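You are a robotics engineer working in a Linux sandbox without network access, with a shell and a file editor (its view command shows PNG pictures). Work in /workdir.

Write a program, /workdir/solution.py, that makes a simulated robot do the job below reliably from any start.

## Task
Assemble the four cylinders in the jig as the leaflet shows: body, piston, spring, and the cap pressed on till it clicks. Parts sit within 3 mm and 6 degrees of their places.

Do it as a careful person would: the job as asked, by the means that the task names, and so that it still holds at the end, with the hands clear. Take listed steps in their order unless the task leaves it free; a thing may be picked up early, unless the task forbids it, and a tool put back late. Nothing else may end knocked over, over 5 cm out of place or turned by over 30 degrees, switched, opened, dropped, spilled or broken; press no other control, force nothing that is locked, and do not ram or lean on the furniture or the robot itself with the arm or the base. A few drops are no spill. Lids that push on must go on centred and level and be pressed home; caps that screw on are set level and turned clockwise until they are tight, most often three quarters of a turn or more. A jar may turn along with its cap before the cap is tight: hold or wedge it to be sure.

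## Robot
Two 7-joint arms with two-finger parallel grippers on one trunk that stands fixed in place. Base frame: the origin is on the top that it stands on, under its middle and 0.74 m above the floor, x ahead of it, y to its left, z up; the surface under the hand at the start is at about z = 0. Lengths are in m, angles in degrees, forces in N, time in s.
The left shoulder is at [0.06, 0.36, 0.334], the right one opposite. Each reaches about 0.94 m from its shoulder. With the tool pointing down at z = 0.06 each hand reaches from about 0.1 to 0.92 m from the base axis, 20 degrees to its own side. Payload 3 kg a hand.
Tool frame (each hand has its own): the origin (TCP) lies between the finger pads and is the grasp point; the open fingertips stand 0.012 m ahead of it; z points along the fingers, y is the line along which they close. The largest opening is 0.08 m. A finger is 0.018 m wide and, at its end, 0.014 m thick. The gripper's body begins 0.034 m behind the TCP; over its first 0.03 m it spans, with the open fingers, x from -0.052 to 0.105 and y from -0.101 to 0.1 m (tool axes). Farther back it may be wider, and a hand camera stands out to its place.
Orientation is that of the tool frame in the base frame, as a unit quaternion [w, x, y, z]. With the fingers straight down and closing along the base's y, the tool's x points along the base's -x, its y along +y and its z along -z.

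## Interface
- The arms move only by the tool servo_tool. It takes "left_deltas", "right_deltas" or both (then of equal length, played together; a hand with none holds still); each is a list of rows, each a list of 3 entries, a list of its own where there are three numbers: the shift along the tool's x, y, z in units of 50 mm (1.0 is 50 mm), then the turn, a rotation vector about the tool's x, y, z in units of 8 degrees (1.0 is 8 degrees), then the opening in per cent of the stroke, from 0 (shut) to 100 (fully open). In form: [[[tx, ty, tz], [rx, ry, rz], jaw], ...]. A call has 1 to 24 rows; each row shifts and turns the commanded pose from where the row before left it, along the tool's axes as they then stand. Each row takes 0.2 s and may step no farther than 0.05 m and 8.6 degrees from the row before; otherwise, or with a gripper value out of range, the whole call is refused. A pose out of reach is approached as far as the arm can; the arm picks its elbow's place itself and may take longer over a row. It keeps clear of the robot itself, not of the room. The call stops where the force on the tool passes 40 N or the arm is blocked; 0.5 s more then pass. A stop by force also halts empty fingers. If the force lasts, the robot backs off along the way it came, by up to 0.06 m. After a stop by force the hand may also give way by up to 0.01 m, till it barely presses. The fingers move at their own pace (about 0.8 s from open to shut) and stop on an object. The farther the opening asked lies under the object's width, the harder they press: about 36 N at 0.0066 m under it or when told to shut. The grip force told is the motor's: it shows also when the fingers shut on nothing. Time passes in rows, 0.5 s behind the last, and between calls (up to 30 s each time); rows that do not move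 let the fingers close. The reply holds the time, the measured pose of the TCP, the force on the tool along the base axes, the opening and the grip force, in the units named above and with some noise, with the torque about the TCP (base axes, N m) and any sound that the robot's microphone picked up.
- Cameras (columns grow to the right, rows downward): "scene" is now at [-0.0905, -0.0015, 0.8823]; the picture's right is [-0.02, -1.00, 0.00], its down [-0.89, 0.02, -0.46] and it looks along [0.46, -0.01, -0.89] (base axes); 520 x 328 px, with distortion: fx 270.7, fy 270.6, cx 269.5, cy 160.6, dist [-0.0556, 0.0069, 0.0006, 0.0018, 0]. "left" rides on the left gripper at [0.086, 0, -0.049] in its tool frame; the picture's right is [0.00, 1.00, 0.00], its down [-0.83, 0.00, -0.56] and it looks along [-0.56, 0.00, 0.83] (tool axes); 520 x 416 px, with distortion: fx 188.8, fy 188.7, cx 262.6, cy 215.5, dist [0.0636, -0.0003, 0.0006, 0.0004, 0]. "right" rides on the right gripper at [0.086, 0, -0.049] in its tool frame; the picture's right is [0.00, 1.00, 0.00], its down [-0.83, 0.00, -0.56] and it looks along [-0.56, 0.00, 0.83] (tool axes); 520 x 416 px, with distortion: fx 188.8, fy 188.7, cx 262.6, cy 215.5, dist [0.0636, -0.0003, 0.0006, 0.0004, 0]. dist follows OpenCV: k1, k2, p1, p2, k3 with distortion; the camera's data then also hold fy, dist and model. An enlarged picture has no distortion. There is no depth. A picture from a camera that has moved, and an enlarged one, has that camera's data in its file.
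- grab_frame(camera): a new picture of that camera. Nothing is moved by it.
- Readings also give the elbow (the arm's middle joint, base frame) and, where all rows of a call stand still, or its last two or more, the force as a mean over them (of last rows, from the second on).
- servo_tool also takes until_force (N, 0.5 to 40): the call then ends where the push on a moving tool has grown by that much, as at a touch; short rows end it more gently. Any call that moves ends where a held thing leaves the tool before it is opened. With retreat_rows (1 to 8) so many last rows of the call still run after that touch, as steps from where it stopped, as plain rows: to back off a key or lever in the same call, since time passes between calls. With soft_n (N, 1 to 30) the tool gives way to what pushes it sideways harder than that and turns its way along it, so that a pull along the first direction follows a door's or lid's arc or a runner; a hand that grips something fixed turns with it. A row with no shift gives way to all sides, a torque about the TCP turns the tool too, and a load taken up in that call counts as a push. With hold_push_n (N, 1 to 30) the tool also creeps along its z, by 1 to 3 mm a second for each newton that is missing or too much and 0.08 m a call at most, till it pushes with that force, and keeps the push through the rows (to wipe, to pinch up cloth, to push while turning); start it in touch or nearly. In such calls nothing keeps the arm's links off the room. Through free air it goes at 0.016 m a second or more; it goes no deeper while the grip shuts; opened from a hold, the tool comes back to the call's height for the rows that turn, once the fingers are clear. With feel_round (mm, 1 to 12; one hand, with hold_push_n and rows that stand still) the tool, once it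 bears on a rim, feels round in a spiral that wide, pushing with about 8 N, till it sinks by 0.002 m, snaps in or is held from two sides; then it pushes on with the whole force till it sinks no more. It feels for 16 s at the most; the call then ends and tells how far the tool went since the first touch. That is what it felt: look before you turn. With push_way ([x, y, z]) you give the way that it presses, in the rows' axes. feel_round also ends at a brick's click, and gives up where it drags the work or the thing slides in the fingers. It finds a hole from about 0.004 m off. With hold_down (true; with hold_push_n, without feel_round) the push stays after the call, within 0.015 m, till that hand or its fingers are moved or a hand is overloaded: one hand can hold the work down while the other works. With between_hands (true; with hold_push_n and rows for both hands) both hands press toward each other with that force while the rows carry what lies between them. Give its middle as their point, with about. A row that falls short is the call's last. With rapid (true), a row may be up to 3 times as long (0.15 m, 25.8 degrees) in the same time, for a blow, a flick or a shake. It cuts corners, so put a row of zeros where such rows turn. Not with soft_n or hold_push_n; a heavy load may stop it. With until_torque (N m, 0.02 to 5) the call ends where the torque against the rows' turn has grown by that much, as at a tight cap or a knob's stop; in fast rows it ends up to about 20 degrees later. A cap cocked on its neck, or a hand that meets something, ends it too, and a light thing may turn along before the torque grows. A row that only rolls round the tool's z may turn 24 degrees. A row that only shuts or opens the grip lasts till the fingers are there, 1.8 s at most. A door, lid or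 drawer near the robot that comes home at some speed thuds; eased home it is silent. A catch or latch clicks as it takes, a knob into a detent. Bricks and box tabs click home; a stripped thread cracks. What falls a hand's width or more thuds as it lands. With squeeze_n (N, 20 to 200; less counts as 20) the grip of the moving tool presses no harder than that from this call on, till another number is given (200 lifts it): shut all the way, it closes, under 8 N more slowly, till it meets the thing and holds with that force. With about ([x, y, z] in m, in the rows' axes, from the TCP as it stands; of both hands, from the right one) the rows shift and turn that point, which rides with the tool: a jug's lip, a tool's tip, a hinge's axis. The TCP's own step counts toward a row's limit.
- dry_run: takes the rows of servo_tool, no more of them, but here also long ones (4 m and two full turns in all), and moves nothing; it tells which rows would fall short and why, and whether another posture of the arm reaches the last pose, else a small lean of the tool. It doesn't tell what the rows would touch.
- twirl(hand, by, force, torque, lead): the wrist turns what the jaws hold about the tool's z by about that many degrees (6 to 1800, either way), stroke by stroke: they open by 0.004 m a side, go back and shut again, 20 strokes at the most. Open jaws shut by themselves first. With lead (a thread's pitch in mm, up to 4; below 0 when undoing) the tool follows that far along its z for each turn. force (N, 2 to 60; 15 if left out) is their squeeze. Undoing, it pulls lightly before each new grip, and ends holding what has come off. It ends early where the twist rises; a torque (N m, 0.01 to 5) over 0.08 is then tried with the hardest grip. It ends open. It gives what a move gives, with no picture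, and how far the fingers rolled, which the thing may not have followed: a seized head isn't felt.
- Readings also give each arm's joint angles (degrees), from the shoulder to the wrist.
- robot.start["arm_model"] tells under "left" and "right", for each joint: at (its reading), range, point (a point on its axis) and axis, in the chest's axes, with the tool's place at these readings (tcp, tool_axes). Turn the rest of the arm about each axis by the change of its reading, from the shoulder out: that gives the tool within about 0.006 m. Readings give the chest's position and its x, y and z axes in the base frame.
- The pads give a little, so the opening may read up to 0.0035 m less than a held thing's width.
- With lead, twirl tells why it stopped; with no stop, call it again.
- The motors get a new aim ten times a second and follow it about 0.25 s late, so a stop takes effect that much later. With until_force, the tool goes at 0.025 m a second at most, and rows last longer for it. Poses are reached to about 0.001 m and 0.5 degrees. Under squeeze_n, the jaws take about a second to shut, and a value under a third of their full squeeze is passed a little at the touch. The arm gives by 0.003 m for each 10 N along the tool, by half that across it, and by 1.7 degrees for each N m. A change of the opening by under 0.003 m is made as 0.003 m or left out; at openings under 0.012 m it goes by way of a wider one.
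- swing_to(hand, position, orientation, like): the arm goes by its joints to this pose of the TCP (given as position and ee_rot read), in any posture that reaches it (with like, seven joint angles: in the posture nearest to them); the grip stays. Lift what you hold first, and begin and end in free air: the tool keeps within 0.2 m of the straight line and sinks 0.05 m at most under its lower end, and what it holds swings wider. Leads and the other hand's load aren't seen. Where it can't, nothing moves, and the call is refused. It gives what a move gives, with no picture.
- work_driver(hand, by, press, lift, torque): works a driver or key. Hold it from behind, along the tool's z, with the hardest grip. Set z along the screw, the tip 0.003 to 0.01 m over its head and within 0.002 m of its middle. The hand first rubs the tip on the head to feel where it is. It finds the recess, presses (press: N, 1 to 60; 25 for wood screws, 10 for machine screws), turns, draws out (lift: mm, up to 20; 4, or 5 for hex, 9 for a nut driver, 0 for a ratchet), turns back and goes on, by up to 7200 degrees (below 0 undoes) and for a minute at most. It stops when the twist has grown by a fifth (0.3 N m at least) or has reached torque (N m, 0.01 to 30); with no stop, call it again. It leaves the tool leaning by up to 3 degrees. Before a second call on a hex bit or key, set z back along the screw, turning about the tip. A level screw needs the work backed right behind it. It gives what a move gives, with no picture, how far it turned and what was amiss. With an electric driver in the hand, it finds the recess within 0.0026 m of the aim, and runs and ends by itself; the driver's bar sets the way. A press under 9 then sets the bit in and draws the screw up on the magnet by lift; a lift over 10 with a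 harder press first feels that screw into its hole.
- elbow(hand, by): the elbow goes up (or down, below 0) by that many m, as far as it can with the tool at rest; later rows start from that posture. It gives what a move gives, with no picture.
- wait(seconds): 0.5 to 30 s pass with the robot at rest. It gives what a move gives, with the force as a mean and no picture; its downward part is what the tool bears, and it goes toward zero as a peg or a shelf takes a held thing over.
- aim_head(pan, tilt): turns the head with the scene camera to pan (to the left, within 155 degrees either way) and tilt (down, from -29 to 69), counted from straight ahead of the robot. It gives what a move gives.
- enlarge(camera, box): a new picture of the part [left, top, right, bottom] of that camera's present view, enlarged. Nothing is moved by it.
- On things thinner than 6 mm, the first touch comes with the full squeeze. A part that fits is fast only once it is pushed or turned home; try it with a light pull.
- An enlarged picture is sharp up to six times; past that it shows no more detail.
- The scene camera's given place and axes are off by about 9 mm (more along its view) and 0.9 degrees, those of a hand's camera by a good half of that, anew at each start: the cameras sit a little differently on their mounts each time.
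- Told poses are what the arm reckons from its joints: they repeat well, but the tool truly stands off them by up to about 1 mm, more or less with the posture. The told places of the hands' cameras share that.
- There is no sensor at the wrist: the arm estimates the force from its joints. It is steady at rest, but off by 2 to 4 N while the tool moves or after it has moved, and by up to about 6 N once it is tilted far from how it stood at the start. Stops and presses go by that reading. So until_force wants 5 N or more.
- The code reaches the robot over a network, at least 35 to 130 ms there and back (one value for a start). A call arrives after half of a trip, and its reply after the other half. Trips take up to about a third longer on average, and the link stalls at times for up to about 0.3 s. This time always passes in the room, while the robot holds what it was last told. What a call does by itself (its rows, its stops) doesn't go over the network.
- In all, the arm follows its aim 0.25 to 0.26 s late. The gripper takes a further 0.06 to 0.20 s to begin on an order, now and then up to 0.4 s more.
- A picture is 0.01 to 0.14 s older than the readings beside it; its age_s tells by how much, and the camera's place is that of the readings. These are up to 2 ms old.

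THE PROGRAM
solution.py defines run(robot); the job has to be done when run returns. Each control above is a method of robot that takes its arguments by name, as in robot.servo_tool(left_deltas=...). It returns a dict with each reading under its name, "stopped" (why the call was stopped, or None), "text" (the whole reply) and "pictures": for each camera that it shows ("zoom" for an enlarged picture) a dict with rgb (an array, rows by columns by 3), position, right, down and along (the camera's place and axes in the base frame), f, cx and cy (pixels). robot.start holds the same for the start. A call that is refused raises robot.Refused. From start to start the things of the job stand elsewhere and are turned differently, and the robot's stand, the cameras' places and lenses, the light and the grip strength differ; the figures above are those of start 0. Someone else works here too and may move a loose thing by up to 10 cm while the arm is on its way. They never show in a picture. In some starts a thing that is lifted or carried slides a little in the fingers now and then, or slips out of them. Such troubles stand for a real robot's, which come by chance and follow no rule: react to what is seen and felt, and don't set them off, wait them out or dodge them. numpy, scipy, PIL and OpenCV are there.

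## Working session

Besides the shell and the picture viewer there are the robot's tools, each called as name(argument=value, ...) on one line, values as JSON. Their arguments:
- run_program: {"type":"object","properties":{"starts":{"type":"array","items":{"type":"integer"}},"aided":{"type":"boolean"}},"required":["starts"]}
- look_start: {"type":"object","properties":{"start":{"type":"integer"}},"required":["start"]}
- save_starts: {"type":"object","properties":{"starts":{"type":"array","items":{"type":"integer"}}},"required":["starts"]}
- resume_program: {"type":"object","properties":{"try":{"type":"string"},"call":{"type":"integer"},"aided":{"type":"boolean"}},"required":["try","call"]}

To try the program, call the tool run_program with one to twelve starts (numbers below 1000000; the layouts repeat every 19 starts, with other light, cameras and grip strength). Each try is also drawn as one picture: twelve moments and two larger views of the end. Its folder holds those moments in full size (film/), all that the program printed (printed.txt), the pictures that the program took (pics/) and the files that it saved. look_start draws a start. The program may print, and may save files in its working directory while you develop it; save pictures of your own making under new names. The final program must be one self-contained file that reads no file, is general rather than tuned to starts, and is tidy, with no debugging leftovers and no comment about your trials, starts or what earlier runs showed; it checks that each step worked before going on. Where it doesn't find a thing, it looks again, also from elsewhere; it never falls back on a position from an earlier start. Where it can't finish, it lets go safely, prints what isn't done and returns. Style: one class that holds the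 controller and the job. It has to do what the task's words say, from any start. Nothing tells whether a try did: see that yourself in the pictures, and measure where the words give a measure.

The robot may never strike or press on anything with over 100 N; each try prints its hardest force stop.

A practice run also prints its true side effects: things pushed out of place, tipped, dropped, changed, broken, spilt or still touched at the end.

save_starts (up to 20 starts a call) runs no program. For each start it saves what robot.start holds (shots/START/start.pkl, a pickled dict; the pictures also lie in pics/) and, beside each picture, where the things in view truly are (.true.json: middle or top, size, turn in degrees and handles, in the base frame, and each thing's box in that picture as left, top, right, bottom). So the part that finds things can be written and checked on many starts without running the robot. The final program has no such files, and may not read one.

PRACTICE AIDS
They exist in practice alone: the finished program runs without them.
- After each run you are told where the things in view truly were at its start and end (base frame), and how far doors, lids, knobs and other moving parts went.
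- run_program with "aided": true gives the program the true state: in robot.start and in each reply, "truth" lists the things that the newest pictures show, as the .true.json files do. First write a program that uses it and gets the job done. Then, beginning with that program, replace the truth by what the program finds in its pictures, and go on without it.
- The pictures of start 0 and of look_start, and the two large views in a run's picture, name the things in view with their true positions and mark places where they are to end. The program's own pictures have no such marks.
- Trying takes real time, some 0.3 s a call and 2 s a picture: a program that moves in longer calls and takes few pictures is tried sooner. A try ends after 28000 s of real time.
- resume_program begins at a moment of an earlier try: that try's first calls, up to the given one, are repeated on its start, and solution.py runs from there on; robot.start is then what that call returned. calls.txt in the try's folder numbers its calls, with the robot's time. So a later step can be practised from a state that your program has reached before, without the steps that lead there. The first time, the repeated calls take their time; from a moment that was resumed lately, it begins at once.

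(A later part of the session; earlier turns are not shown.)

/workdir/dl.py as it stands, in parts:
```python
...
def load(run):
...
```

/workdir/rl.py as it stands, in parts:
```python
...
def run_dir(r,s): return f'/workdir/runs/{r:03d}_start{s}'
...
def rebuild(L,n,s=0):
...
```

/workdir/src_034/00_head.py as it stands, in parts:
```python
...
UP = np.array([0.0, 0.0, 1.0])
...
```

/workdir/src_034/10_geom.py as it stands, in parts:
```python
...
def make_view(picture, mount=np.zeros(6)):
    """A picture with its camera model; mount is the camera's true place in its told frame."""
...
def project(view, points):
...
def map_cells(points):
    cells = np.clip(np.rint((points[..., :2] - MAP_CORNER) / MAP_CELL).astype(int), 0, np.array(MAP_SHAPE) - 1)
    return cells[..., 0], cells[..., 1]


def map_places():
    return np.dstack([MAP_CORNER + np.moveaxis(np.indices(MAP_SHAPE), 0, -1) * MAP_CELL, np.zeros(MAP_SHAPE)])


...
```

```bash
cd /workdir && cat rl.py && cat t93.py && cat src/12_map.py src/50_search.py
```

```text
from t12 import *
import core,glob,os
exec(open('/workdir/dev/trace.py').read().split('def run')[0])
def run_dir(r,s): return f'/workdir/runs/{r:03d}_start{s}'
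def calls(L,name): return [l for l in L if l.get('call')==name]
def pics(L,c,tag=None):
    M={l['hand']:l['mount'] for l in L if l.get('note') and 'mount' in l}; out=[]
    for l in L:
        if 'pic' in l and c['n0']<l['n']<=c['n'] and (tag is None or l['tag']==tag):
            v=make_view(l['pic'],M.get(l['cam'],np.zeros(6))); v.l=l; out.append(v)
    return out
def tool(l,h):
    w,x,y,z=l['state'][h+'_ee_rot']; return np.array(l['state'][h+'_position']),Rotation.from_quat([x,y,z,w]).as_matrix()
def draw(v,things,s=1):
    im=bgr(v,s); p,_=outline(things,v.place)
    for u in project(v,p): cv2.circle(im,tuple(np.int32(np.rint(((u+0.5)*s-0.5)*16))),8,(0,0,255),-1,cv2.LINE_AA,4)
    return im
def nearest(l,th):
    c=[t for t in l['truth'] or [] if NAMES.get(t['name'])==th.name]
    return min(c,key=lambda t:np.linalg.norm(t['centre']-middle_of(th))) if c else None
class Fake:
    class Refused(Exception): pass
    def __init__(s,k): s.start=pickle.load(open(f'/workdir/shots/{k%19}/start.pkl','rb'))
def rebuild(L,n,s=0):
    "an Assembler as it was after robot call n"
    a=Assembler(Fake(s))
    for l in L:
        if l['n']>n: break
        if l.get('reply'): a.state=l['state']
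        if 'mount' in l: a.mount[l['hand']]=l['mount']; a.jig[l['hand']]=l['jig']
        if 'bench' in l: a.bench=np.float32(l['bench'])
        if 'call' in l: a.parts,a.stacks,a.seats=l['parts'],l['stacks'],l['seats']
    a.update_map(); return a
from rl import *
import time
for r,s,n in ((31,34,381),(31,101,306),(33,124,551)):
    L=load(run_dir(r,s)); a=rebuild(L,n,s)
    c=[c for c in calls(L,'grip') if c['n0']==n][0]; th=make_thing(c['args'][0].name,c['args'][0].place,c['args'][0].axis)
    a.parts=[p for p in a.parts if gap(p,th)>0.005]; a.update_map()
    for k in range(5):
        t0=time.time(); ch=a.plan_grasp(th,2,HANDS); h=handle_at(th,ch[1]); held=as_held(h,*ch[1:3])
        print(s,short(ch[:3]),'grip',h.grip,'crowd %.1f'%a.crowding(*ch[1:3],finger_skin(h.width+JAW_ROOM)),'lean',round(lean_left(held)),'cost',round(righting_cost(held),1),round(time.time()-t0,1)); a.failed_grasps.append(ch)
L=load(run_dir(33,125)); a=rebuild(L,295,125); a.held=calls(L,'pass_over')[0]['held']
for g,t in itertools.islice(a.passing_poses('left'),3): print(short(g),short(t))


def hue(rgb):
    red, green, blue = np.moveaxis(np.log(rgb + 6), -1, 0)
    return np.stack([blue - red, green - (red + blue) / 2], -1)


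def beside_hand(view, pixels):
    """Which pixels of a hand camera's whole picture the open hand leaves free."""
    column, row = np.moveaxis((pixels - view.centre) / view.focal, -1, 0)
    return in_picture(view, pixels) & ((row < 0.25) | ((abs(column) < 0.33) & (row < 0.84)))


def bench_hue(views, jig):
    """The hue of the bare bench, taken in front of the jig."""
    grid = on_jig(jig, level_grid((-0.1, -0.12), (-0.03, 0.12), -jig[2], 0.01))
    hues = [sample(hue(smoothed(view)), project(view, grid))[beside_hand(view, project(view, grid))] for view in views]
    return np.median(np.vstack(hues), 0)


def bare_cells(view, usual):
    """The map's cells that a view shows as bare bench, and those that it covers at all."""
    rgb, hues = smoothed(view), hue(smoothed(view, 1.0))
    for _ in range(3):
        alike = hues[np.linalg.norm(hues - usual, axis=2) < 0.07]
        usual = alike.mean(0) if len(alike) else usual
    bare = np.linalg.norm((hues - usual) / [0.1, 0.06], axis=2) < 1
    bare &= (rgb.max(2) < 250) & (rgb.min(2) > 25)
    bare = cv2.morphologyEx(np.float32(bare), cv2.MORPH_OPEN, np.ones((3, 3)))
    pixels = np.vstack([project(view, band) for band in np.array_split(map_places(), 12)])
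    return (sample(bare, pixels) > 0.5) & in_picture(view, pixels), beside_hand(view, pixels)


def edge_heights(views, cells, covered, edge, outward):
    """How high things stand along their outlines, by how much of the bench they hide from each view."""
    steps = np.arange(1, 80) * MAP_CELL
    heights = np.zeros((len(views), len(edge)))
    for height, view, (bare, shown) in zip(heights, views, cells):
        away = (edge - view.place) * [1, 1, 0]
        distance = np.linalg.norm(away, axis=1)
        line = map_cells(edge[:, None] + unit(away)[:, None] * steps[:, None])
        first = np.argmax(bare[line], 1)
        hidden = np.arange(len(steps)) <= first[:, None]
        telling = (abs(distance / view.place[2] - 1) < 0.6) & (np.sum(unit(away)[:, :2] * outward, 1) > 0.5)
        telling &= (shown[line] | ~hidden).all(1) & ((covered[line] & hidden).sum(1) < 3)
        height[:] = telling * view.place[2] * first * MAP_CELL / (distance + steps[first])
    return np.sort(heights, 0)[-2]


def survey_heights(views, hues):
    """The heights of what stands on the bench: flat things as trays, tall ones roofed by a plane, wide ones as boards."""
    cells = [bare_cells(view, usual) for view, usual in zip(views, hues)]
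    patches = ndimage.label(np.sum([bare for bare, _ in cells], 0) >= 3)[0]
    covered = (patches == 0) | (np.bincount(patches.ravel())[patches] < 400)
    covered = cv2.morphologyEx(np.uint8(covered), cv2.MORPH_OPEN, cv2.getStructuringElement(cv2.MORPH_ELLIPSE, (11, 11))) > 0
    depth = ndimage.distance_transform_edt(covered) * MAP_CELL
    heights = np.where(depth > 0.0075, TRAY_FLOOR, TRAY_RIM) * covered
    outline = covered & (depth < 1.5 * MAP_CELL)
    outward = -unit(np.stack(np.gradient(ndimage.gaussian_filter(covered * 1.0, 3)), -1)[outline])
    places, rims = map_places() + UP, np.zeros(MAP_SHAPE)
    rims[outline] = edge_heights(views, cells, covered, map_places()[outline], outward)
    cores, count = ndimage.label(depth > 0.027)
    distance, nearest = ndimage.distance_transform_edt(cores == 0, return_indices=True)
    things = cores[tuple(nearest)] * (covered & (distance * MAP_CELL < 0.04))
    ahead = places[..., 0] - np.maximum.accumulate(np.where(covered, -1, places[..., 0]))
    for thing in (things == k for k in range(1, count + 1)):
        tall = thing & (rims > 0.045)
        if depth[thing].max() > 0.11:
            heights[thing] = np.minimum(0.01 + 2.7 * ahead[thing], TALLEST)
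        elif tall.sum() >= 20:
            roof = least_squares(lambda plane: places[tall] @ plane - rims[tall], np.zeros(3), loss="cauchy", f_scale=0.005).x
            heights[thing] = np.clip(1.12 * places[thing] @ roof, 0.04, TALLEST)
    return heights


def with_stock(heights, things):
    """Heights in which a tray that holds none of these things counts as a holder, and a wide one as full of other stock."""
    patches = ndimage.label(heights > 0)[0]
    used = patches[map_cells(np.array([middle_of(thing) for thing in things]))]
    others = np.float32(~np.isin(patches, [0, *used]))
    wide = cv2.dilate(cv2.erode(others, np.ones((25, 25))), np.ones((15, 15)))
    return np.max([heights, others * HOLDER_HEIGHT, wide * STOCK_HEIGHT], 0)


def guessed_heights(jig):
    """Heights to keep over before the bench has been surveyed: low things, and taller ones toward the back."""
    behind = map_places()[..., 0] - jig[0] - 0.14
    return np.clip(0.065 + 0.55 * behind, 0.065, TALLEST - 0.01)


def over_plate(jig, points, margin=0.0):
    local = (points - jig[:3]) @ turned(UP * jig[3]) - PLATE_MIDDLE
    return np.all(abs(local[..., :2]) < np.array(PLATE_SIZE) / 2 + margin, -1)


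def fenced(heights, jig):
    """Heights with the jig in them and with the station's sides, its back and the head's post as walls."""
    x, y, _ = np.moveaxis(map_places(), -1, 0)
    heights = np.where((x < 0.05) | (np.hypot(x - 0.06, abs(y) - 0.36) < FOOT_RADIUS + 0.01), 0, heights)
    heights = np.maximum(heights, over_plate(jig, map_places()) * PLATE_HEIGHT)
    sides = (abs(y - jig[1]) > STATION_HALF_WIDTH) & (abs(y) > NEAREST_WALL)
    walls = sides | (x > jig[0] + WALL_BEHIND_STRIP) | (np.hypot(x + 0.04, y) < 0.07)
    return np.float32(np.where(walls, 2.0, heights))

    # ---------------------------------------------------------------- finding the parts

    def update_map(self, more=()):
        self.heights = with_things(self.bench, [*self.known(), *more])

    def scan(self, hand, spots, height=0.35):
        """Enlarged views of squares of the bench, each with the whole picture from the same stand."""
        self.take_turn(hand)
        self.set_jaw(hand, STROKE)
        tiles = []
        for spot in spots:
            if self.look_down(hand, spot, height, 0):
                tiles.append(self.tile(hand, spot, 0.34 * height))
                tiles[-1].whole = self.frame(hand)
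        return tiles

    def tile(self, hand, spot, reach):
        """An enlarged view of a square of the bench, with the stand from which it is taken."""
        tile = self.enlarge(hand, spot + box_skin((-reach, -reach, 0), np.array([reach, reach, 0.01]), 1))
        tile.spot, tile.reach, tile.stand = spot, reach, (hand, *self.pose(hand), self.joints(hand))
        return tile

    def scan_half(self, hand, shift=(0.0, 0.0), height=0.35):
        """Scans that side of the station on which an arm stands."""
        side = 1 if hand == "left" else -1
        spots = [on_jig(self.jig[hand], [ahead + shift[0], side * (aside + shift[1]), -STRIP_HEIGHT])
                 for k, aside in enumerate((0.06, 0.19, 0.32, 0.44)) for ahead in (-0.07, 0.08, 0.23)[::(-1) ** k]]
        return self.scan(hand, spots, height)

    def survey(self):
        """Finds the jig, calibrates both hand cameras on it, maps the bench and lists the parts."""
        for hand in HANDS:
            self.park(hand)
        rough = self.find_jig()
        self.heights = fenced(guessed_heights(rough), rough)
        self.bench = np.zeros(MAP_SHAPE, np.float32)
        tiles, hues, labels = [], [], []
        for hand in HANDS:
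            self.take_turn(hand)
            labels += self.calibrate(hand, rough)
            half = self.scan_half(hand)
            hues += [bench_hue([tile.whole for tile in half], self.jig[hand])] * len(half)
            tiles += half
        jig = np.mean([self.jig[hand] for hand in HANDS], 0)
        self.bench = fenced(survey_heights([tile.whole for tile in tiles], hues), jig)
        for label in label_middles():
            colour = colour_at(labels, on_jig(jig, [label]))
            piston = "silver piston" if colour == "black" else "black piston"
            self.wanted.append([f"{colour} body", piston, "spring", "cap"])
            self.seats.append(make_thing("seat", on_jig(jig, label + [SEAT_BEHIND_STRIP, 0, 0])))
            self.stacks.append([])
        for name in PARTS:
            self.note_parts(tiles, name)
        self.bench = with_stock(self.bench, self.parts + self.seats)
        self.tiles, self.stock = tiles, list(self.parts)

    def missing(self, name):
        """How many parts of a kind are neither in the jig nor known on the bench."""
        return sum(self.wanted, []).count(name) - sum(thing.name == name for thing in self.known())

    def known(self):
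        return self.parts + sum(self.stacks, [])

    def is_new(self, thing):
        """Whether a sighting is of no known part, and not one that close looks have failed to bear out."""
        doubts = sum(other.name == thing.name and gap(thing, other) < 0.008 for other in self.doubted)
        alike = [other for other in self.known() if other.colour == thing.colour or thing.name == "spring"]
        return doubts < 3 and all(gap(thing, other) > 0.009 for other in alike)

    def is_open(self, thing):
        """Whether a part could stand here, with what is known to stand about."""
        low = ndimage.minimum(self.bench[map_cells(middle_of(thing) + 0.015 * spokes(UP, heading(0), 8))]) < 0.06
        free = all(gap(thing, other) > 0.4 * (thing.width + other.width) + 0.004 for other in self.known())
        return low and free and thing.place[0] > 0.05 and self.is_new(thing)

    def floor_at(self, point):
        """The height of the bench, or of the tray, the jig or the fitted body, under a point."""
        for body in (stack[0] for stack in self.stacks if stack):
            if np.linalg.norm((body.place - point)[:2]) < body.width / 2:
                return body.place[2] + body.height
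        if over_plate(self.jig["left"], point):
            return STRIP_HEIGHT
        return min(self.bench[map_cells(point + 0.006 * spokes(UP, heading(0), 8))].min(), TRAY_FLOOR)

    def note(self, thing):
        """Lists a part; a spring, whose height the views don't tell, is set on what is under it."""
        if thing.name == "spring":
            thing.place += UP * (self.floor_at(middle_of(thing)) - lowest(thing))
        self.parts.append(thing)
        self.update_map()

    def note_parts(self, tiles, name):
        """Lists the missing parts of a kind that these views show standing; springs may also lie."""
        for tilt in (0, 90) if name == "spring" else [0]:
            if self.missing(name) > 0:
                for _, thing in find_parts(tiles, name, tilt, self.is_open)[:self.missing(name)]:
                    self.note(thing)

    def examine(self, hand, name, point):
        """Lists a part if close views show one near a point, however it stands or lies there."""
        yaw, around = azimuth(self.outward(hand, point)), point + 0.048 * box_skin(-np.ones(3), np.ones(3), 2) * [1, 1, 0.4]
        if name == "spring":
            guess = make_thing(name, np.append(point[:2], self.floor_at(point)))
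            thing, = self.measure(hand, [guess], 0.018, yaw, least=STRAY_SCORE) or [None]
        else:
            views = [self.enlarge(hand, around) for upward in [UP] + [UP + 0.55 * heading(yaw + way) for way in (-100, 0, 100)]
                     if self.look_down(hand, point, 0.15, yaw, upward=upward)]
            highest = np.clip(self.heights[map_cells(point + 0.02 * spokes(UP, heading(0), 8))].max(), 0.016, 0.06)
            thing = views and fit_fallen(views, name, point, np.arange(0.002, highest + 0.004, 0.007))
        if thing and self.is_new(thing):
            self.note(thing)

    def search_lost(self, name, point):
        """Looks for one missing part: at what has changed since the survey, nearest first, and last on the seats."""
        missing, tiles, examined = self.missing(name), list(self.tiles), []
        stock = [thing for thing in self.stock if thing.name == name]
        while tiles and 0 < missing == self.missing(name):
            earlier = tiles.pop(np.argmin([np.linalg.norm(tile.spot - point) + 0.07 * self.is_parked(tile.stand[0]) for tile in tiles]))
            hand = earlier.stand[0]
            self.take_turn(hand)
            self.set_jaw(hand, STROKE)
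            if self.travel(*earlier.stand):
                tile = self.tile(hand, earlier.spot, earlier.reach)
                for spot in fresh_spots(tile, earlier, name, self.known(), stock)[:3]:
                    if self.missing(name) == missing and sum(np.linalg.norm(spot - other) < 0.02 for other in examined) < 2:
                        examined.append(spot)
                        self.examine(hand, name, spot)
        for seat in sorted(self.seats, key=lambda seat: np.linalg.norm(seat.place - point)):
            if 0 < missing == self.missing(name):
                self.examine(hand, name, seat.place + UP * 0.02)

    def search_all(self):
        """Looks for missing parts all over the station, from other stands than before."""
        shift, height = self.search_stands.pop(0)
        for hand in HANDS:
            if any(self.missing(name) > 0 for name in PARTS):
                tiles = self.scan_half(hand, shift, height)
                for name in PARTS:
                    self.note_parts(tiles, name)

    def measure(self, hand, things, reach, yaw, like=None, least=CLOSE_SCORE):
        """Things as they stand now, from a close view straight down; None if they aren't seen within reach."""
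        first = things[0]
        if not self.look_down(hand, middle_of(first), 0.16, yaw, like):
            return None
        view = self.enlarge(hand, middle_of(first) + (0.025 + reach) * box_skin(-np.ones(3), np.ones(3), 2) * [1, 1, 0.3])
        if first.name != "spring":
            return fit_rigid(view, things, reach)
        return [spring for score, spring in springs_seen(view, first, reach) if score > least and self.is_new(spring)][:1] or None
```

```bash
cd /workdir && cat > t96.py <<'E'
from rl import *
import sys
r,s,n=34,138,355
L=load(run_dir(r,s)); a=rebuild(L,n,s)
print(a.jig)
for l in L:
    if l.get('truth'):
        for t in l['truth']:
            if 'tray' in t['name'] or 'bin' in t['name'] or 'box' in t['name']: print(l['n'],t)
        break
np.set_printoptions(linewidth=250)
xs=np.arange(0.55,0.61,0.0025); ys=np.arange(-0.40,-0.29,0.005)
print(np.round(xs*1000).astype(int))
for y in ys: print(round(y*1000),np.int32(np.round(a.bench[map_cells(np.c_[xs,np.full(len(xs),y),xs])]*1000)))
# picture with map
for l in L:
    if 'pic' in l and l['n'] in (355,367,373,391):
        M={k['hand']:k['mount'] for k in L if k.get('note') and 'mount' in k}
        v=make_view(l['pic'],M.get(l['cam'],np.zeros(6))); im=bgr(v,1)
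        P=map_places(); m=(a.bench>0.005)&(a.bench<0.02)&(abs(P[...,0]-0.58)<0.08)&(abs(P[...,1]+0.35)<0.08)
        pts=P[m]+UP*0.011
        for u in project(v,pts): cv2.circle(im,tuple(np.int32(np.rint(u))),1,(0,0,255),-1)
        cv2.imwrite(f'/tmp/m{l["n"]}.png',im)
ims=[cv2.resize(cv2.imread(f'/tmp/m{n}.png'),(520,416)) for n in (355,367,373,391)]
cv2.imwrite('o.png',np.vstack([np.hstack(ims[:2]),np.hstack(ims[2:])]))
E
python3 t96.py
```

```text
{'left': array([ 0.2615, -0.0199,  0.014 ,  0.0003]), 'right': array([ 0.2611, -0.02  ,  0.014 , -0.0009])}
[550 552 555 557 560 562 565 567 570 572 575 577 580 582 585 587 590 592 595 597 600 602 605 607]
-400 [ 4  4  4 11 11 11  0  0  0  0  0  0  0  0  0  0  0  0  0  0  0  0  0  0]
-395 [ 4  4  4 11 11 11  0  0  0  0  0  0  0  0  0  0  0  0  0  0  0  0  0  0]
-390 [ 4  4  4 11 11 11  0  0  0  0  0  0  0  0  0  0  0  0  0  0  0  0  0  0]
-385 [ 4  4  4 11 11 11  0  0  0  0  0  0  0  0  0  0  0  0  0  0  0  0  0  0]
-380 [ 4  4  4 11 11 11  0  0  0  0  0  0  0  0  0  0  0  0  0  0  0  0  0  0]
-375 [ 4  4  4 11 11 11  0  0  0  0  0  0  0  0  0  0  0  0  0  0  0  0  0  0]
-370 [ 4  4  4 11 11 11  0  0  0  0  0  0  0  0  0  0  0  0  0  0  0  0  0  0]
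-365 [ 4  4  4  4 11 11 11  0  0  0  0  0  0  0  0  0  0  0  0  0  0  0  0  0]
-360 [ 4  4  4  4 11 11 11  0  0  0  0  0  0  0  0  0  0  0  0  0  0  0  0  0]
-355 [ 4  4  4 11 11 11  0  0  0  0  0  0  0  0  0  0  0  0  0  0  0  0  0  0]
-350 [11 11 11 11 11  0  0  0  0  0  0  0  0  0  0  0  0  0  0  0  0  0  0  0]
-345 [11 11 11  0  0  0  0  0  0  0  0  0  0  0  0  0  0  0  0  0  0  0  0  0]
-340 [0 0 0 0 0 0 0 0 0 0 0 0 0 0 0 0 0 0 0 0 0 0 0 0]
-335 [0 0 0 0 0 0 0 0 0 0 0 0 0 0 0 0 0 0 0 0 0 0 0 0]
-330 [0 0 0 0 0 0 0 0 0 0 0 0 0 0 0 0 0 0 0 0 0 0 0 0]
-325 [0 0 0 0 0 0 0 0 0 0 0 0 0 0 0 0 0 0 0 0 0 0 0 0]
-320 [0 0 0 0 0 0 0 0 0 0 0 0 0 0 0 0 0 0 0 0 0 0 0 0]
-315 [0 0 0 0 0 0 0 0 0 0 0 0 0 0 0 0 0 0 0 0 0 0 0 0]
-310 [0 0 0 0 0 0 0 0 0 0 0 0 0 0 0 0 0 0 0 0 0 0 0 0]
-305 [0 0 0 0 0 0 0 0 0 0 0 0 0 0 0 0 0 0 0 0 0 0 0 0]
-300 [0 0 0 0 0 0 0 0 0 0 0 0 0 0 0 0 0 0 0 0 0 0 0 0]
-295 [0 0 0 0 0 0 0 0 0 0 0 0 0 0 0 0 0 0 0 0 0 0 0 0]
-290 [  0   0   0   0   0   0   0   0  18  23  30  37  44  51  57  64  71  78  84  91  98 104 111 118]
```

View /workdir/o.png

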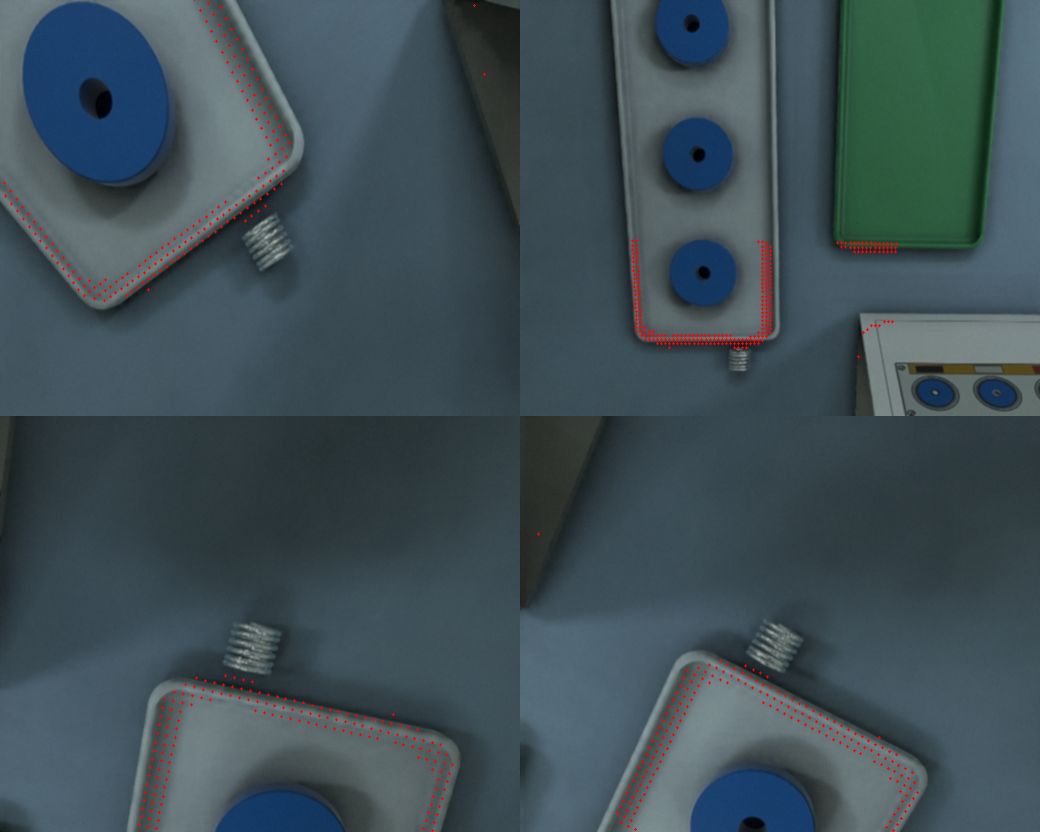

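```bash
cd /workdir && cat src/10_geom.py src/14_shapes.py src/15_fit.py
```

```text
def unit(vector):
    return vector / np.maximum(np.linalg.norm(vector, axis=-1, keepdims=True), 1e-12)


def turned(rotvec):
    return cv2.Rodrigues(np.asarray(rotvec, float))[0]


def turn_between(first, second):
    """The rotation vector, in the first's axes, that leads to the second orientation."""
    return Rotation.from_matrix(first.T @ second).as_rotvec()


def wrapped(angle):
    return (angle + np.pi) % (2 * np.pi) - np.pi


def heading(degrees):
    return np.array([np.cos(np.radians(degrees)), np.sin(np.radians(degrees)), 0.0])


def azimuth(vector):
    return np.degrees(np.arctan2(vector[1], vector[0]))


def tool_axes(yaw, tilt=0.0):
    """Fingers down with the camera looking toward yaw; a tilt above 0 raises the camera's side."""
    return turned(UP * np.radians(yaw)) @ np.diag([-1.0, 1.0, -1.0]) @ turned([0, np.radians(tilt), 0])


def axes_from(z, y):
    """Axes with this z, and with their y as near to the given one as can be."""
    x = unit(np.cross(y, z))
    return np.c_[x, np.cross(z, x), z]


def other_hand(hand):
    return HANDS[1 - HANDS.index(hand)]


def make_view(picture, mount=np.zeros(6)):
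    """A picture with its camera model; mount is the camera's true place in its told frame."""
    u, _, vt = np.linalg.svd(np.array([picture["right"], picture["down"], picture["along"]], float).T)
    view = SimpleNamespace(
        rgb=np.asarray(picture["rgb"], np.uint8), told_axes=u @ vt,
        told_place=np.array(picture["position"], float),
        focal=np.array([picture["f"], picture.get("fy", picture["f"])], float),
        centre=np.array([picture["cx"], picture["cy"]], float),
        dist=np.array(picture.get("dist", np.zeros(5)), float), fields={}, screens=[])
    return remount(view, mount)


def smoothed(view, blur=0.7):
    return cv2.GaussianBlur(np.float32(view.rgb), (0, 0), blur)


def remount(view, mount):
    view.axes = view.told_axes @ turned(mount[3:])
    view.place = view.told_place + view.told_axes @ mount[:3]
    return view


def project(view, points):
    local = (np.asarray(points) - view.place) @ view.axes
    depth = np.maximum(local[..., 2], 1e-4)
    x, y = np.clip(local[..., 0] / depth, -2.2, 2.2), np.clip(local[..., 1] / depth, -2.2, 2.2)
    k1, k2, p1, p2, k3 = view.dist
    r2 = x * x + y * y
    gain = 1 + r2 * (k1 + r2 * (k2 + r2 * k3))
    lens = [x * gain + 2 * p1 * x * y + p2 * (r2 + 2 * x * x), y * gain + p1 * (r2 + 2 * y * y) + 2 * p2 * x * y]
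    return np.stack(lens, -1) * view.focal + view.centre


def in_picture(view, pixels, border=2):
    height, width = view.rgb.shape[:2]
    return np.all((pixels >= border) & (pixels <= np.array([width, height]) - 1 - border), -1)


def sample(image, pixels):
    image, pixels = np.asarray(image, np.float32), np.asarray(pixels, np.float32)
    return cv2.remap(image, pixels[..., 0], pixels[..., 1], cv2.INTER_LINEAR, borderMode=cv2.BORDER_REPLICATE)


def level_grid(low, high, z, step):
    x, y = np.meshgrid(np.arange(low[0], high[0], step), np.arange(low[1], high[1], step), indexing="ij")
    return np.stack([x, y, np.full_like(x, z)], -1)


def seek_edges(view, points, tangents, reach, colour=None):
    """The strongest step across each model edge, in any colour or toward the given one: pixel, normal, strength."""
    pixels = project(view, points)
    along = unit(project(view, points + 1e-4 * tangents) - pixels)
    normals = np.stack([-along[:, 1], along[:, 0]], 1)
    offsets = np.arange(-reach - 1.5, reach + 1.6, 0.5)
    profile = sample(smoothed(view), pixels[:, None] + offsets[None, :, None] * normals[:, None])
    step = profile[:, 2:] - profile[:, :-2]
    step = np.linalg.norm(step @ EDGE_COLOURS, axis=2) if colour is None else np.maximum(step @ colour, 0)
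    before, here, after, offsets = step[:, :-2], step[:, 1:-1], step[:, 2:], offsets[2:-2]
    peaks = np.where((here >= before) & (here > after), here, 0)
    best = np.argmax(peaks * np.exp(-0.5 * (offsets / reach) ** 2), 1)
    a, b, c, strength = (values[np.arange(len(points)), best] for values in (before, here, after, peaks))
    shift = offsets[best] + 0.25 * np.clip((a - c) / np.minimum(a - 2 * b + c, -1e-6), -1, 1)
    return pixels + shift[:, None] * normals, normals, strength * in_picture(view, pixels, 4)


def edge_misses(view, points, found):
    pixels, normals, strength = found
    return np.sum((project(view, points) - pixels) * normals, 1)[strength > 0]


def label_middles():
    return np.array([[0.0, (1.5 - k) * SEAT_PITCH, 0.0] for k in range(4)])


def strip_edges():
    """Points and tangents along the outlines of the strip and its labels, with yellow on the same side of all."""
    points, tangents = [], []
    for middle, size, count, way in [(np.zeros(3), STRIP_SIZE, 30, -1)] + [(m, LABEL_SIZE, 10, 1) for m in label_middles()]:
        for side in (-1, 1):
            points += [middle + [side * size[0] / 2, t * size[1], 0] for t in np.linspace(-0.4, 0.4, count)]
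            points += [middle + [t * size[0], side * size[1] / 2, 0] for t in np.linspace(-0.3, 0.3, 8)]
            tangents += [[0.0, side * way, 0.0]] * count + [[-side * way, 0.0, 0.0]] * 8
    return np.array(points), np.array(tangents)


def on_jig(jig, points):
    """Jig-frame points in the base frame; jig is the strip's x, y, z and turn."""
    return np.asarray(points) @ turned(UP * jig[3]).T + jig[:3]


def match_strip(view, low, high, turns, step):
    """The best pose of the yellow strip between two corners of the bench, and its score."""
    grid = level_grid(np.array(low) - 0.14, np.array(high) + 0.14, STRIP_HEIGHT, step)
    pixels = project(view, grid)
    red, green, blue = np.moveaxis(sample(smoothed(view), pixels) + 8, -1, 0)
    yellow = (np.clip((np.minimum(red, 1.3 * green) - blue) / red, 0, 1) * in_picture(view, pixels)).astype(np.float32)
    half = int(0.14 / step)
    around = np.stack(np.meshgrid(*[np.arange(-half, half + 1) * step] * 2, indexing="ij"), -1)
    best = (-1.0, None)
    for turn in turns:
        across, along = np.moveaxis(around @ turned(UP * turn)[:2, :2], -1, 0)
        strip = (abs(across) < STRIP_SIZE[0] / 2) & (abs(along) < STRIP_SIZE[1] / 2)
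        labels = (abs(across) < LABEL_SIZE[0] / 2) & (abs(along % SEAT_PITCH - SEAT_PITCH / 2) < LABEL_SIZE[1] / 2)
        plain = strip & ~labels
        rest = (abs(across) < STRIP_SIZE[0]) & (abs(along) < STRIP_SIZE[1] / 2 + 0.008) & ~plain
        scores = cv2.matchTemplate(yellow, np.float32(plain / plain.sum() - rest / rest.sum()), cv2.TM_CCORR)
        row, column = np.unravel_index(np.argmax(scores), scores.shape)
        if scores[row, column] > best[0]:
            best = (scores[row, column], np.append(grid[row + half, column + half], turn))
    return best


def between(start, end, step, turn_step):
    """Evenly spaced poses after start, up to end, at most step (m) and turn_step (degrees) apart."""
    shift, turn = end[0] - start[0], turn_between(start[1], end[1])
    count = int(np.ceil(max(np.linalg.norm(shift) / step, np.degrees(np.linalg.norm(turn)) / turn_step, 1)))
    return [(start[0] + shift * k / count, start[1] @ turned(turn * k / count)) for k in range(1, count + 1)]


def box_skin(low, high, step):
    """Points on the faces of a box."""
    counts = np.ceil((np.array(high) - low) / step).astype(int) + 1
    cells = np.indices(counts).reshape(3, -1).T
    cells = cells[((cells == 0) | (cells == counts - 1)).any(1)]
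    return low + cells / (counts - 1) * (np.array(high) - low)


@functools.lru_cache(32)
def finger_skin(opening, widest=0.0):
    """Points on both fingers in the tool frame, or on the room that they take on their way in from a wider opening."""
    inner, outer = opening / 2, max(opening, widest) / 2
    finger = np.vstack([box_skin((-0.009, inner, -0.008), (0.009, outer + 0.014, 0.012), 0.004),
                        box_skin((-0.011, inner + 0.006, -0.034), (0.011, outer + 0.024, -0.016), 0.006)])
    return np.vstack([finger, finger * [1, -1, 1]])


def map_cells(points):
    cells = np.clip(np.rint((points[..., :2] - MAP_CORNER) / MAP_CELL).astype(int), 0, np.array(MAP_SHAPE) - 1)
    return cells[..., 0], cells[..., 1]


def map_places():
    return np.dstack([MAP_CORNER + np.moveaxis(np.indices(MAP_SHAPE), 0, -1) * MAP_CELL, np.zeros(MAP_SHAPE)])


def with_slopes(heights):
    """Heights with a steep skirt around them, so that room beside a thing counts as room above it."""
    rings = heights.astype(np.float32)
    sloped = rings.copy()
    for k in range(1, 7):
        shape = cv2.MORPH_CROSS if k % 2 else cv2.MORPH_RECT
        rings = cv2.dilate(rings, cv2.getStructuringElement(shape, (3, 3)))
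        sloped = np.maximum(sloped, np.minimum(rings - 2 * k * MAP_CELL, rings * (1 - (k / 7) ** 2)))
    return sloped


def box_around(view, points):
    """The part of a picture that shows these points, no smaller than is sharp when enlarged."""
    size = np.array(view.rgb.shape[1::-1])
    pixels = project(view, points).reshape(-1, 2)
    low, high = np.clip(pixels.min(0), 0, size), np.clip(pixels.max(0), 0, size)
    span = np.maximum(high - low, 0.6 * (high - low).max())
    span = np.minimum(np.maximum(span, size / 6), size)
    low = np.clip((low + high - span) / 2, 0, size - span)
    return np.r_[low, low + span]


@functools.cache
def shape_of(section):
    """A round thing's corners in m, and a raster (0.1 mm) of its inside by radius and height."""
    corners = np.array(SECTIONS[section], float)
    inside = cv2.fillPoly(np.zeros((600, 300), np.uint8), [np.int32(np.rint(corners * 10) + [0, 10])], 1)
    return corners / 1000, cv2.erode(inside, np.ones((5, 5))) > 0


def is_inside(thing, points):
    height = (points - thing.place) @ thing.axis
    radius = np.linalg.norm(points - thing.place - height[..., None] * thing.axis, axis=-1)
    return shape_of(thing.section)[1][np.clip(height * 1e4 + 10, 0, 599).astype(int), np.clip(radius * 1e4, 0, 299).astype(int)]


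def is_hidden(things, points, eye):
    rays = points[:, None] + unit(eye - points)[:, None] * np.geomspace(0.0005, 0.06, 48)[:, None]
    return np.any([np.zeros(len(points), bool)] + [is_inside(thing, rays).any(1) for thing in things], 0)


def make_thing(name, place, axis=UP):
    """A part, or a seat, by the middle of its foot and its axis."""
    section, colour, face, grip, width = PARTS.get(name, (name,) + (None,) * 4)
    return SimpleNamespace(name=name, section=section, colour=colour, face=face, grip=grip, width=width,
                           height=round(shape_of(section)[0][:, 1].max(), 3), place=np.array(place, float), axis=unit(axis))


def altered(thing, **changes):
    return SimpleNamespace(**vars(thing) | changes)


def middle_of(thing):
    return thing.place + thing.axis * thing.height / 2


def stands(thing):
    return thing.axis[2] > 0.7


def lowest(thing):
    radius, height = shape_of(thing.section)[0].T
    return thing.place[2] + np.min(height * thing.axis[2] - radius * np.hypot(*thing.axis[:2]))


def resting(name, spot, tilt=0, yaw=0):
    """A part that stands or lies with its middle over a spot."""
    thing = make_thing(name, np.zeros(3), UP * np.cos(np.radians(tilt)) + heading(yaw) * np.sin(np.radians(tilt)))
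    thing.place = spot - middle_of(thing) * [1, 1, 0] - UP * lowest(thing)
    return thing


def spokes(axis, toward, count):
    """Evenly spread directions across an axis, the first as near to the given one as can be."""
    first = unit(np.cross(np.cross(axis, toward + [1e-5, 2e-5, 0]), axis))
    angles = np.arange(count)[:, None] * 2 * np.pi / count
    return np.cos(angles) * first + np.sin(angles) * np.cross(axis, first)


def skin_of(thing):
    """Points all over a thing."""
    corners, around = shape_of(thing.section)[0], spokes(thing.axis, UP, 72)
    section = np.vstack([np.linspace(a, b, 2 + int(np.linalg.norm(b - a) / 0.002)) for a, b in zip(corners, np.roll(corners, -1, 0))])
    return np.vstack([thing.place + height * thing.axis + radius * around for radius, height in section])


def outline(things, eye, step=0.002):
    """Points and tangents on the edges and sides of things, as far as they can be seen from the eye."""
    points, tangents = [], []
    for thing in things:
        corners, toward = shape_of(thing.section)[0], eye - middle_of(thing)
        for (radius, height), (next_radius, next_height) in zip(corners, np.roll(corners, -1, 0)):
            ring = spokes(thing.axis, toward, 4 * int(np.ceil(1.5 * radius / step)))
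            points.append(thing.place + height * thing.axis + radius * ring)
            tangents.append(np.cross(thing.axis, ring))
            front, side = spokes(thing.axis, toward, 4)[:2]
            if radius == next_radius and next_height > height + 0.003 and toward @ front > radius:
                heights = np.arange(height + step / 2, next_height, step / 2)[:, None]
                cosine = radius / (toward @ front)
                for sine in np.sqrt(1 - cosine ** 2) * np.array([-1, 1]):
                    points.append(thing.place + heights * thing.axis + radius * (cosine * front + sine * side))
                    tangents.append(np.tile(thing.axis, (len(heights), 1)))
    points, tangents = np.vstack(points), np.vstack(tangents)
    seen = ~is_hidden(things, points, eye)
    return points[seen], tangents[seen]


def slopes(image, blur):
    down, right = np.gradient(cv2.GaussianBlur(image, (0, 0), blur), axis=(0, 1))
    return down, right


def edge_field(rgb, blur):
    """A picture's sharp steps: the doubled angle of their normal, as a vector that nears length 1 with contrast."""
    levels = np.log(rgb + 15) @ EDGE_COLOURS.astype(np.float32)
    down, right = slopes(levels, blur)
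    steep, broad = (np.sqrt(np.sum(np.square(pair), (0, 3))) for pair in ((down, right), slopes(levels, 3 * blur + 1)))
    contrast = np.maximum(steep - broad, 0)[..., None] * (3.5 * blur + 1)
    return unit(np.stack([np.sum(right ** 2 - down ** 2, 2), np.sum(2 * right * down, 2)], -1)) * contrast / (contrast + 0.08)


def field_of(view, thing, spread):
    """A view's edges, widened by so many m at a thing's distance."""
    scale = view.focal[0] / max((middle_of(thing) - view.place) @ view.axes[:, 2], 0.03)
    blur, spread = round(max(0.0001 * scale, 0.6), 1), round(max(spread * scale, 0.3), 1)
    if blur not in view.fields:
        view.fields[blur] = np.float16(edge_field(np.float32(view.rgb), blur))
    field = cv2.GaussianBlur(np.float32(view.fields[blur]), (0, 0), spread) * float(np.hypot(1, spread / np.hypot(blur, 0.5)))
    return field / np.maximum(np.sqrt(field[..., :1] ** 2 + field[..., 1:] ** 2), 1)


def pattern_of(view, things):
    """The points of things' outline that a view shows, and weights that rate a field there from 0 to 1."""
    points, tangents = outline(things, view.place)
    pixels = project(view, points)
    used = in_picture(view, pixels) & ~is_hidden(view.screens, points, view.place)
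    along, across = unit(project(view, points + 1e-4 * tangents) - pixels)[used].T
    return points[used], np.stack([across ** 2 - along ** 2, -2 * along * across], -1) / max(used.sum(), len(used) / 2, 1)


def match_map(view, things, reach, step):
    """How well each thing fits a view when shifted over a level square: the shifts, and a map of scores for each."""
    first = things[0]
    middle = first.place + first.axis * first.face[1] if first.face and stands(first) else middle_of(first)
    half, count = int(0.045 / step), int(reach / step)
    offsets = np.arange(-count - half, count + half + 1) * step
    shifts = np.stack(np.broadcast_arrays(offsets[None, :], offsets[:, None], 0), -1)
    pixels = project(view, middle + shifts)
    field = sample(field_of(view, first, 0.6 * step), pixels) * in_picture(view, pixels)[..., None]
    maps = []
    for thing in things:
        points, weights = pattern_of(view, [thing])
        rays = points - view.place
        on_level = view.place + rays * (middle[2] - view.place[2]) / np.minimum(rays[:, 2:], -1e-3)
        cells = np.clip(np.rint((on_level - middle)[:, :2] / step).astype(int) + half, 0, 2 * half)
        pattern = np.zeros((2 * half + 1, 2 * half + 1, 2), np.float32)
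        np.add.at(pattern, (cells[:, 1], cells[:, 0]), weights)
        maps.append(cv2.matchTemplate(field, pattern, cv2.TM_CCORR))
    return shifts[half:-half, half:-half], np.array(maps)


def scorer(views, things, spread):
    """A function of a shift and a turn of things that tells how well their outline then fits each view."""
    pivot = middle_of(things[0])
    patterns = [(view, field_of(view, things[0], spread), *pattern_of(view, things)) for view in views]

    def scores(shift=np.zeros(3), turn=np.zeros(3)):
        rotation = turned(turn).T
        return np.array([np.sum(sample(field, project(view, (points - pivot) @ rotation + pivot + shift)[None]) * weights)
                         if len(points) else 0.0 for view, field, points, weights in patterns])
    return scores


def carried(thing, place, axes):
    """A thing known in the tool's frame, with the tool at this pose."""
    return altered(thing, place=place + axes @ thing.place, axis=axes @ thing.axis)


def in_tool(thing, place, axes):
    return altered(thing, place=(thing.place - place) @ axes, axis=thing.axis @ axes)


def moved(things, shift, turn=np.zeros(3)):
    pivot, rotation = middle_of(things[0]), turned(turn)
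    return [carried(thing, pivot + shift - rotation @ pivot, rotation) for thing in things]


def refine(views, things, ways, blurs=(0.001, 0.0004, 0.00015)):
    """Things moved as one to where they fit the views best; ways are the shifts and turns (six numbers) open to them."""
    for blur in blurs:
        scores = scorer(views, things, blur)
        start = np.vstack([np.zeros(len(ways)), np.eye(len(ways))]) * blur
        best = minimize(lambda x: -scores(*np.split(x @ ways, 2)).sum(), start[0], method="Nelder-Mead",
                        options=dict(initial_simplex=start, xatol=blur / 10, fatol=1.0, maxfev=60 * len(ways))).x
        things = moved(things, *np.split(best @ ways, 2))
    return things


def strip_seen(views, rough):
    """The views that show the label strip, each with the edges of the labels found in it.

    A strip that is partly out of a picture can be taken for one a seat farther on, so the views vote first.
    """
    points, tangents = strip_edges()
    on_label = (abs(points[:, 0]) < 0.007) & (abs(points[:, 1]) < 0.12)

    def match(view, around, reach):
        return match_strip(view, around[:2] - reach, around[:2] + reach, around[3] + np.radians(np.arange(-6, 7, 2)), 0.0015)

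    def seek(view, jig, reach, colour, used):
        pixels, normals, strength = seek_edges(view, on_jig(jig, points), tangents @ turned(UP * jig[3]).T, reach, colour)
        return pixels, normals, strength * used * (strength > 0.25 * np.percentile(strength, 80))

    usual, seen = np.median([match(remount(view, np.zeros(6)), rough, 0.05)[1] for view in views] + [rough], 0), []
    for view in views:
        score, jig = match(view, usual, 0.025)
        if score > 0.1:
            for reach in (10, 5, 2):
                found = seek(view, jig, reach, YELLOW, True)
                jig = least_squares(lambda pose: edge_misses(view, on_jig(pose, points), found), jig, loss="soft_l1", x_scale=0.001).x
            seen.append((view, seek(view, jig, 1.5, None, on_label)))
    return [(view, found) for view, found in seen if np.count_nonzero(found[2]) > 30]


def fit_mount(views, rough):
    """A camera's true mount and the jig's pose on which at least four views of the label strip agree, or None."""
    points, seen = strip_edges()[0], strip_seen(views, rough)

    def misses(values):
        edges = on_jig(np.insert(values[6:], 2, STRIP_HEIGHT), points)
        return [edge_misses(remount(view, values[:6]), edges, found) for view, found in seen]

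    while len(seen) >= 4:
        values = least_squares(lambda values: np.concatenate(misses(values)), np.r_[np.zeros(6), rough[[0, 1, 3]]],
                               loss="soft_l1", f_scale=0.5, x_scale=0.001).x
        spreads = [np.percentile(abs(miss), 80) for miss in misses(values)]
        if max(spreads) < 2:
            return values[:6], np.insert(values[6:], 2, STRIP_HEIGHT)
        del seen[np.argmax(spreads)]
    return None
```

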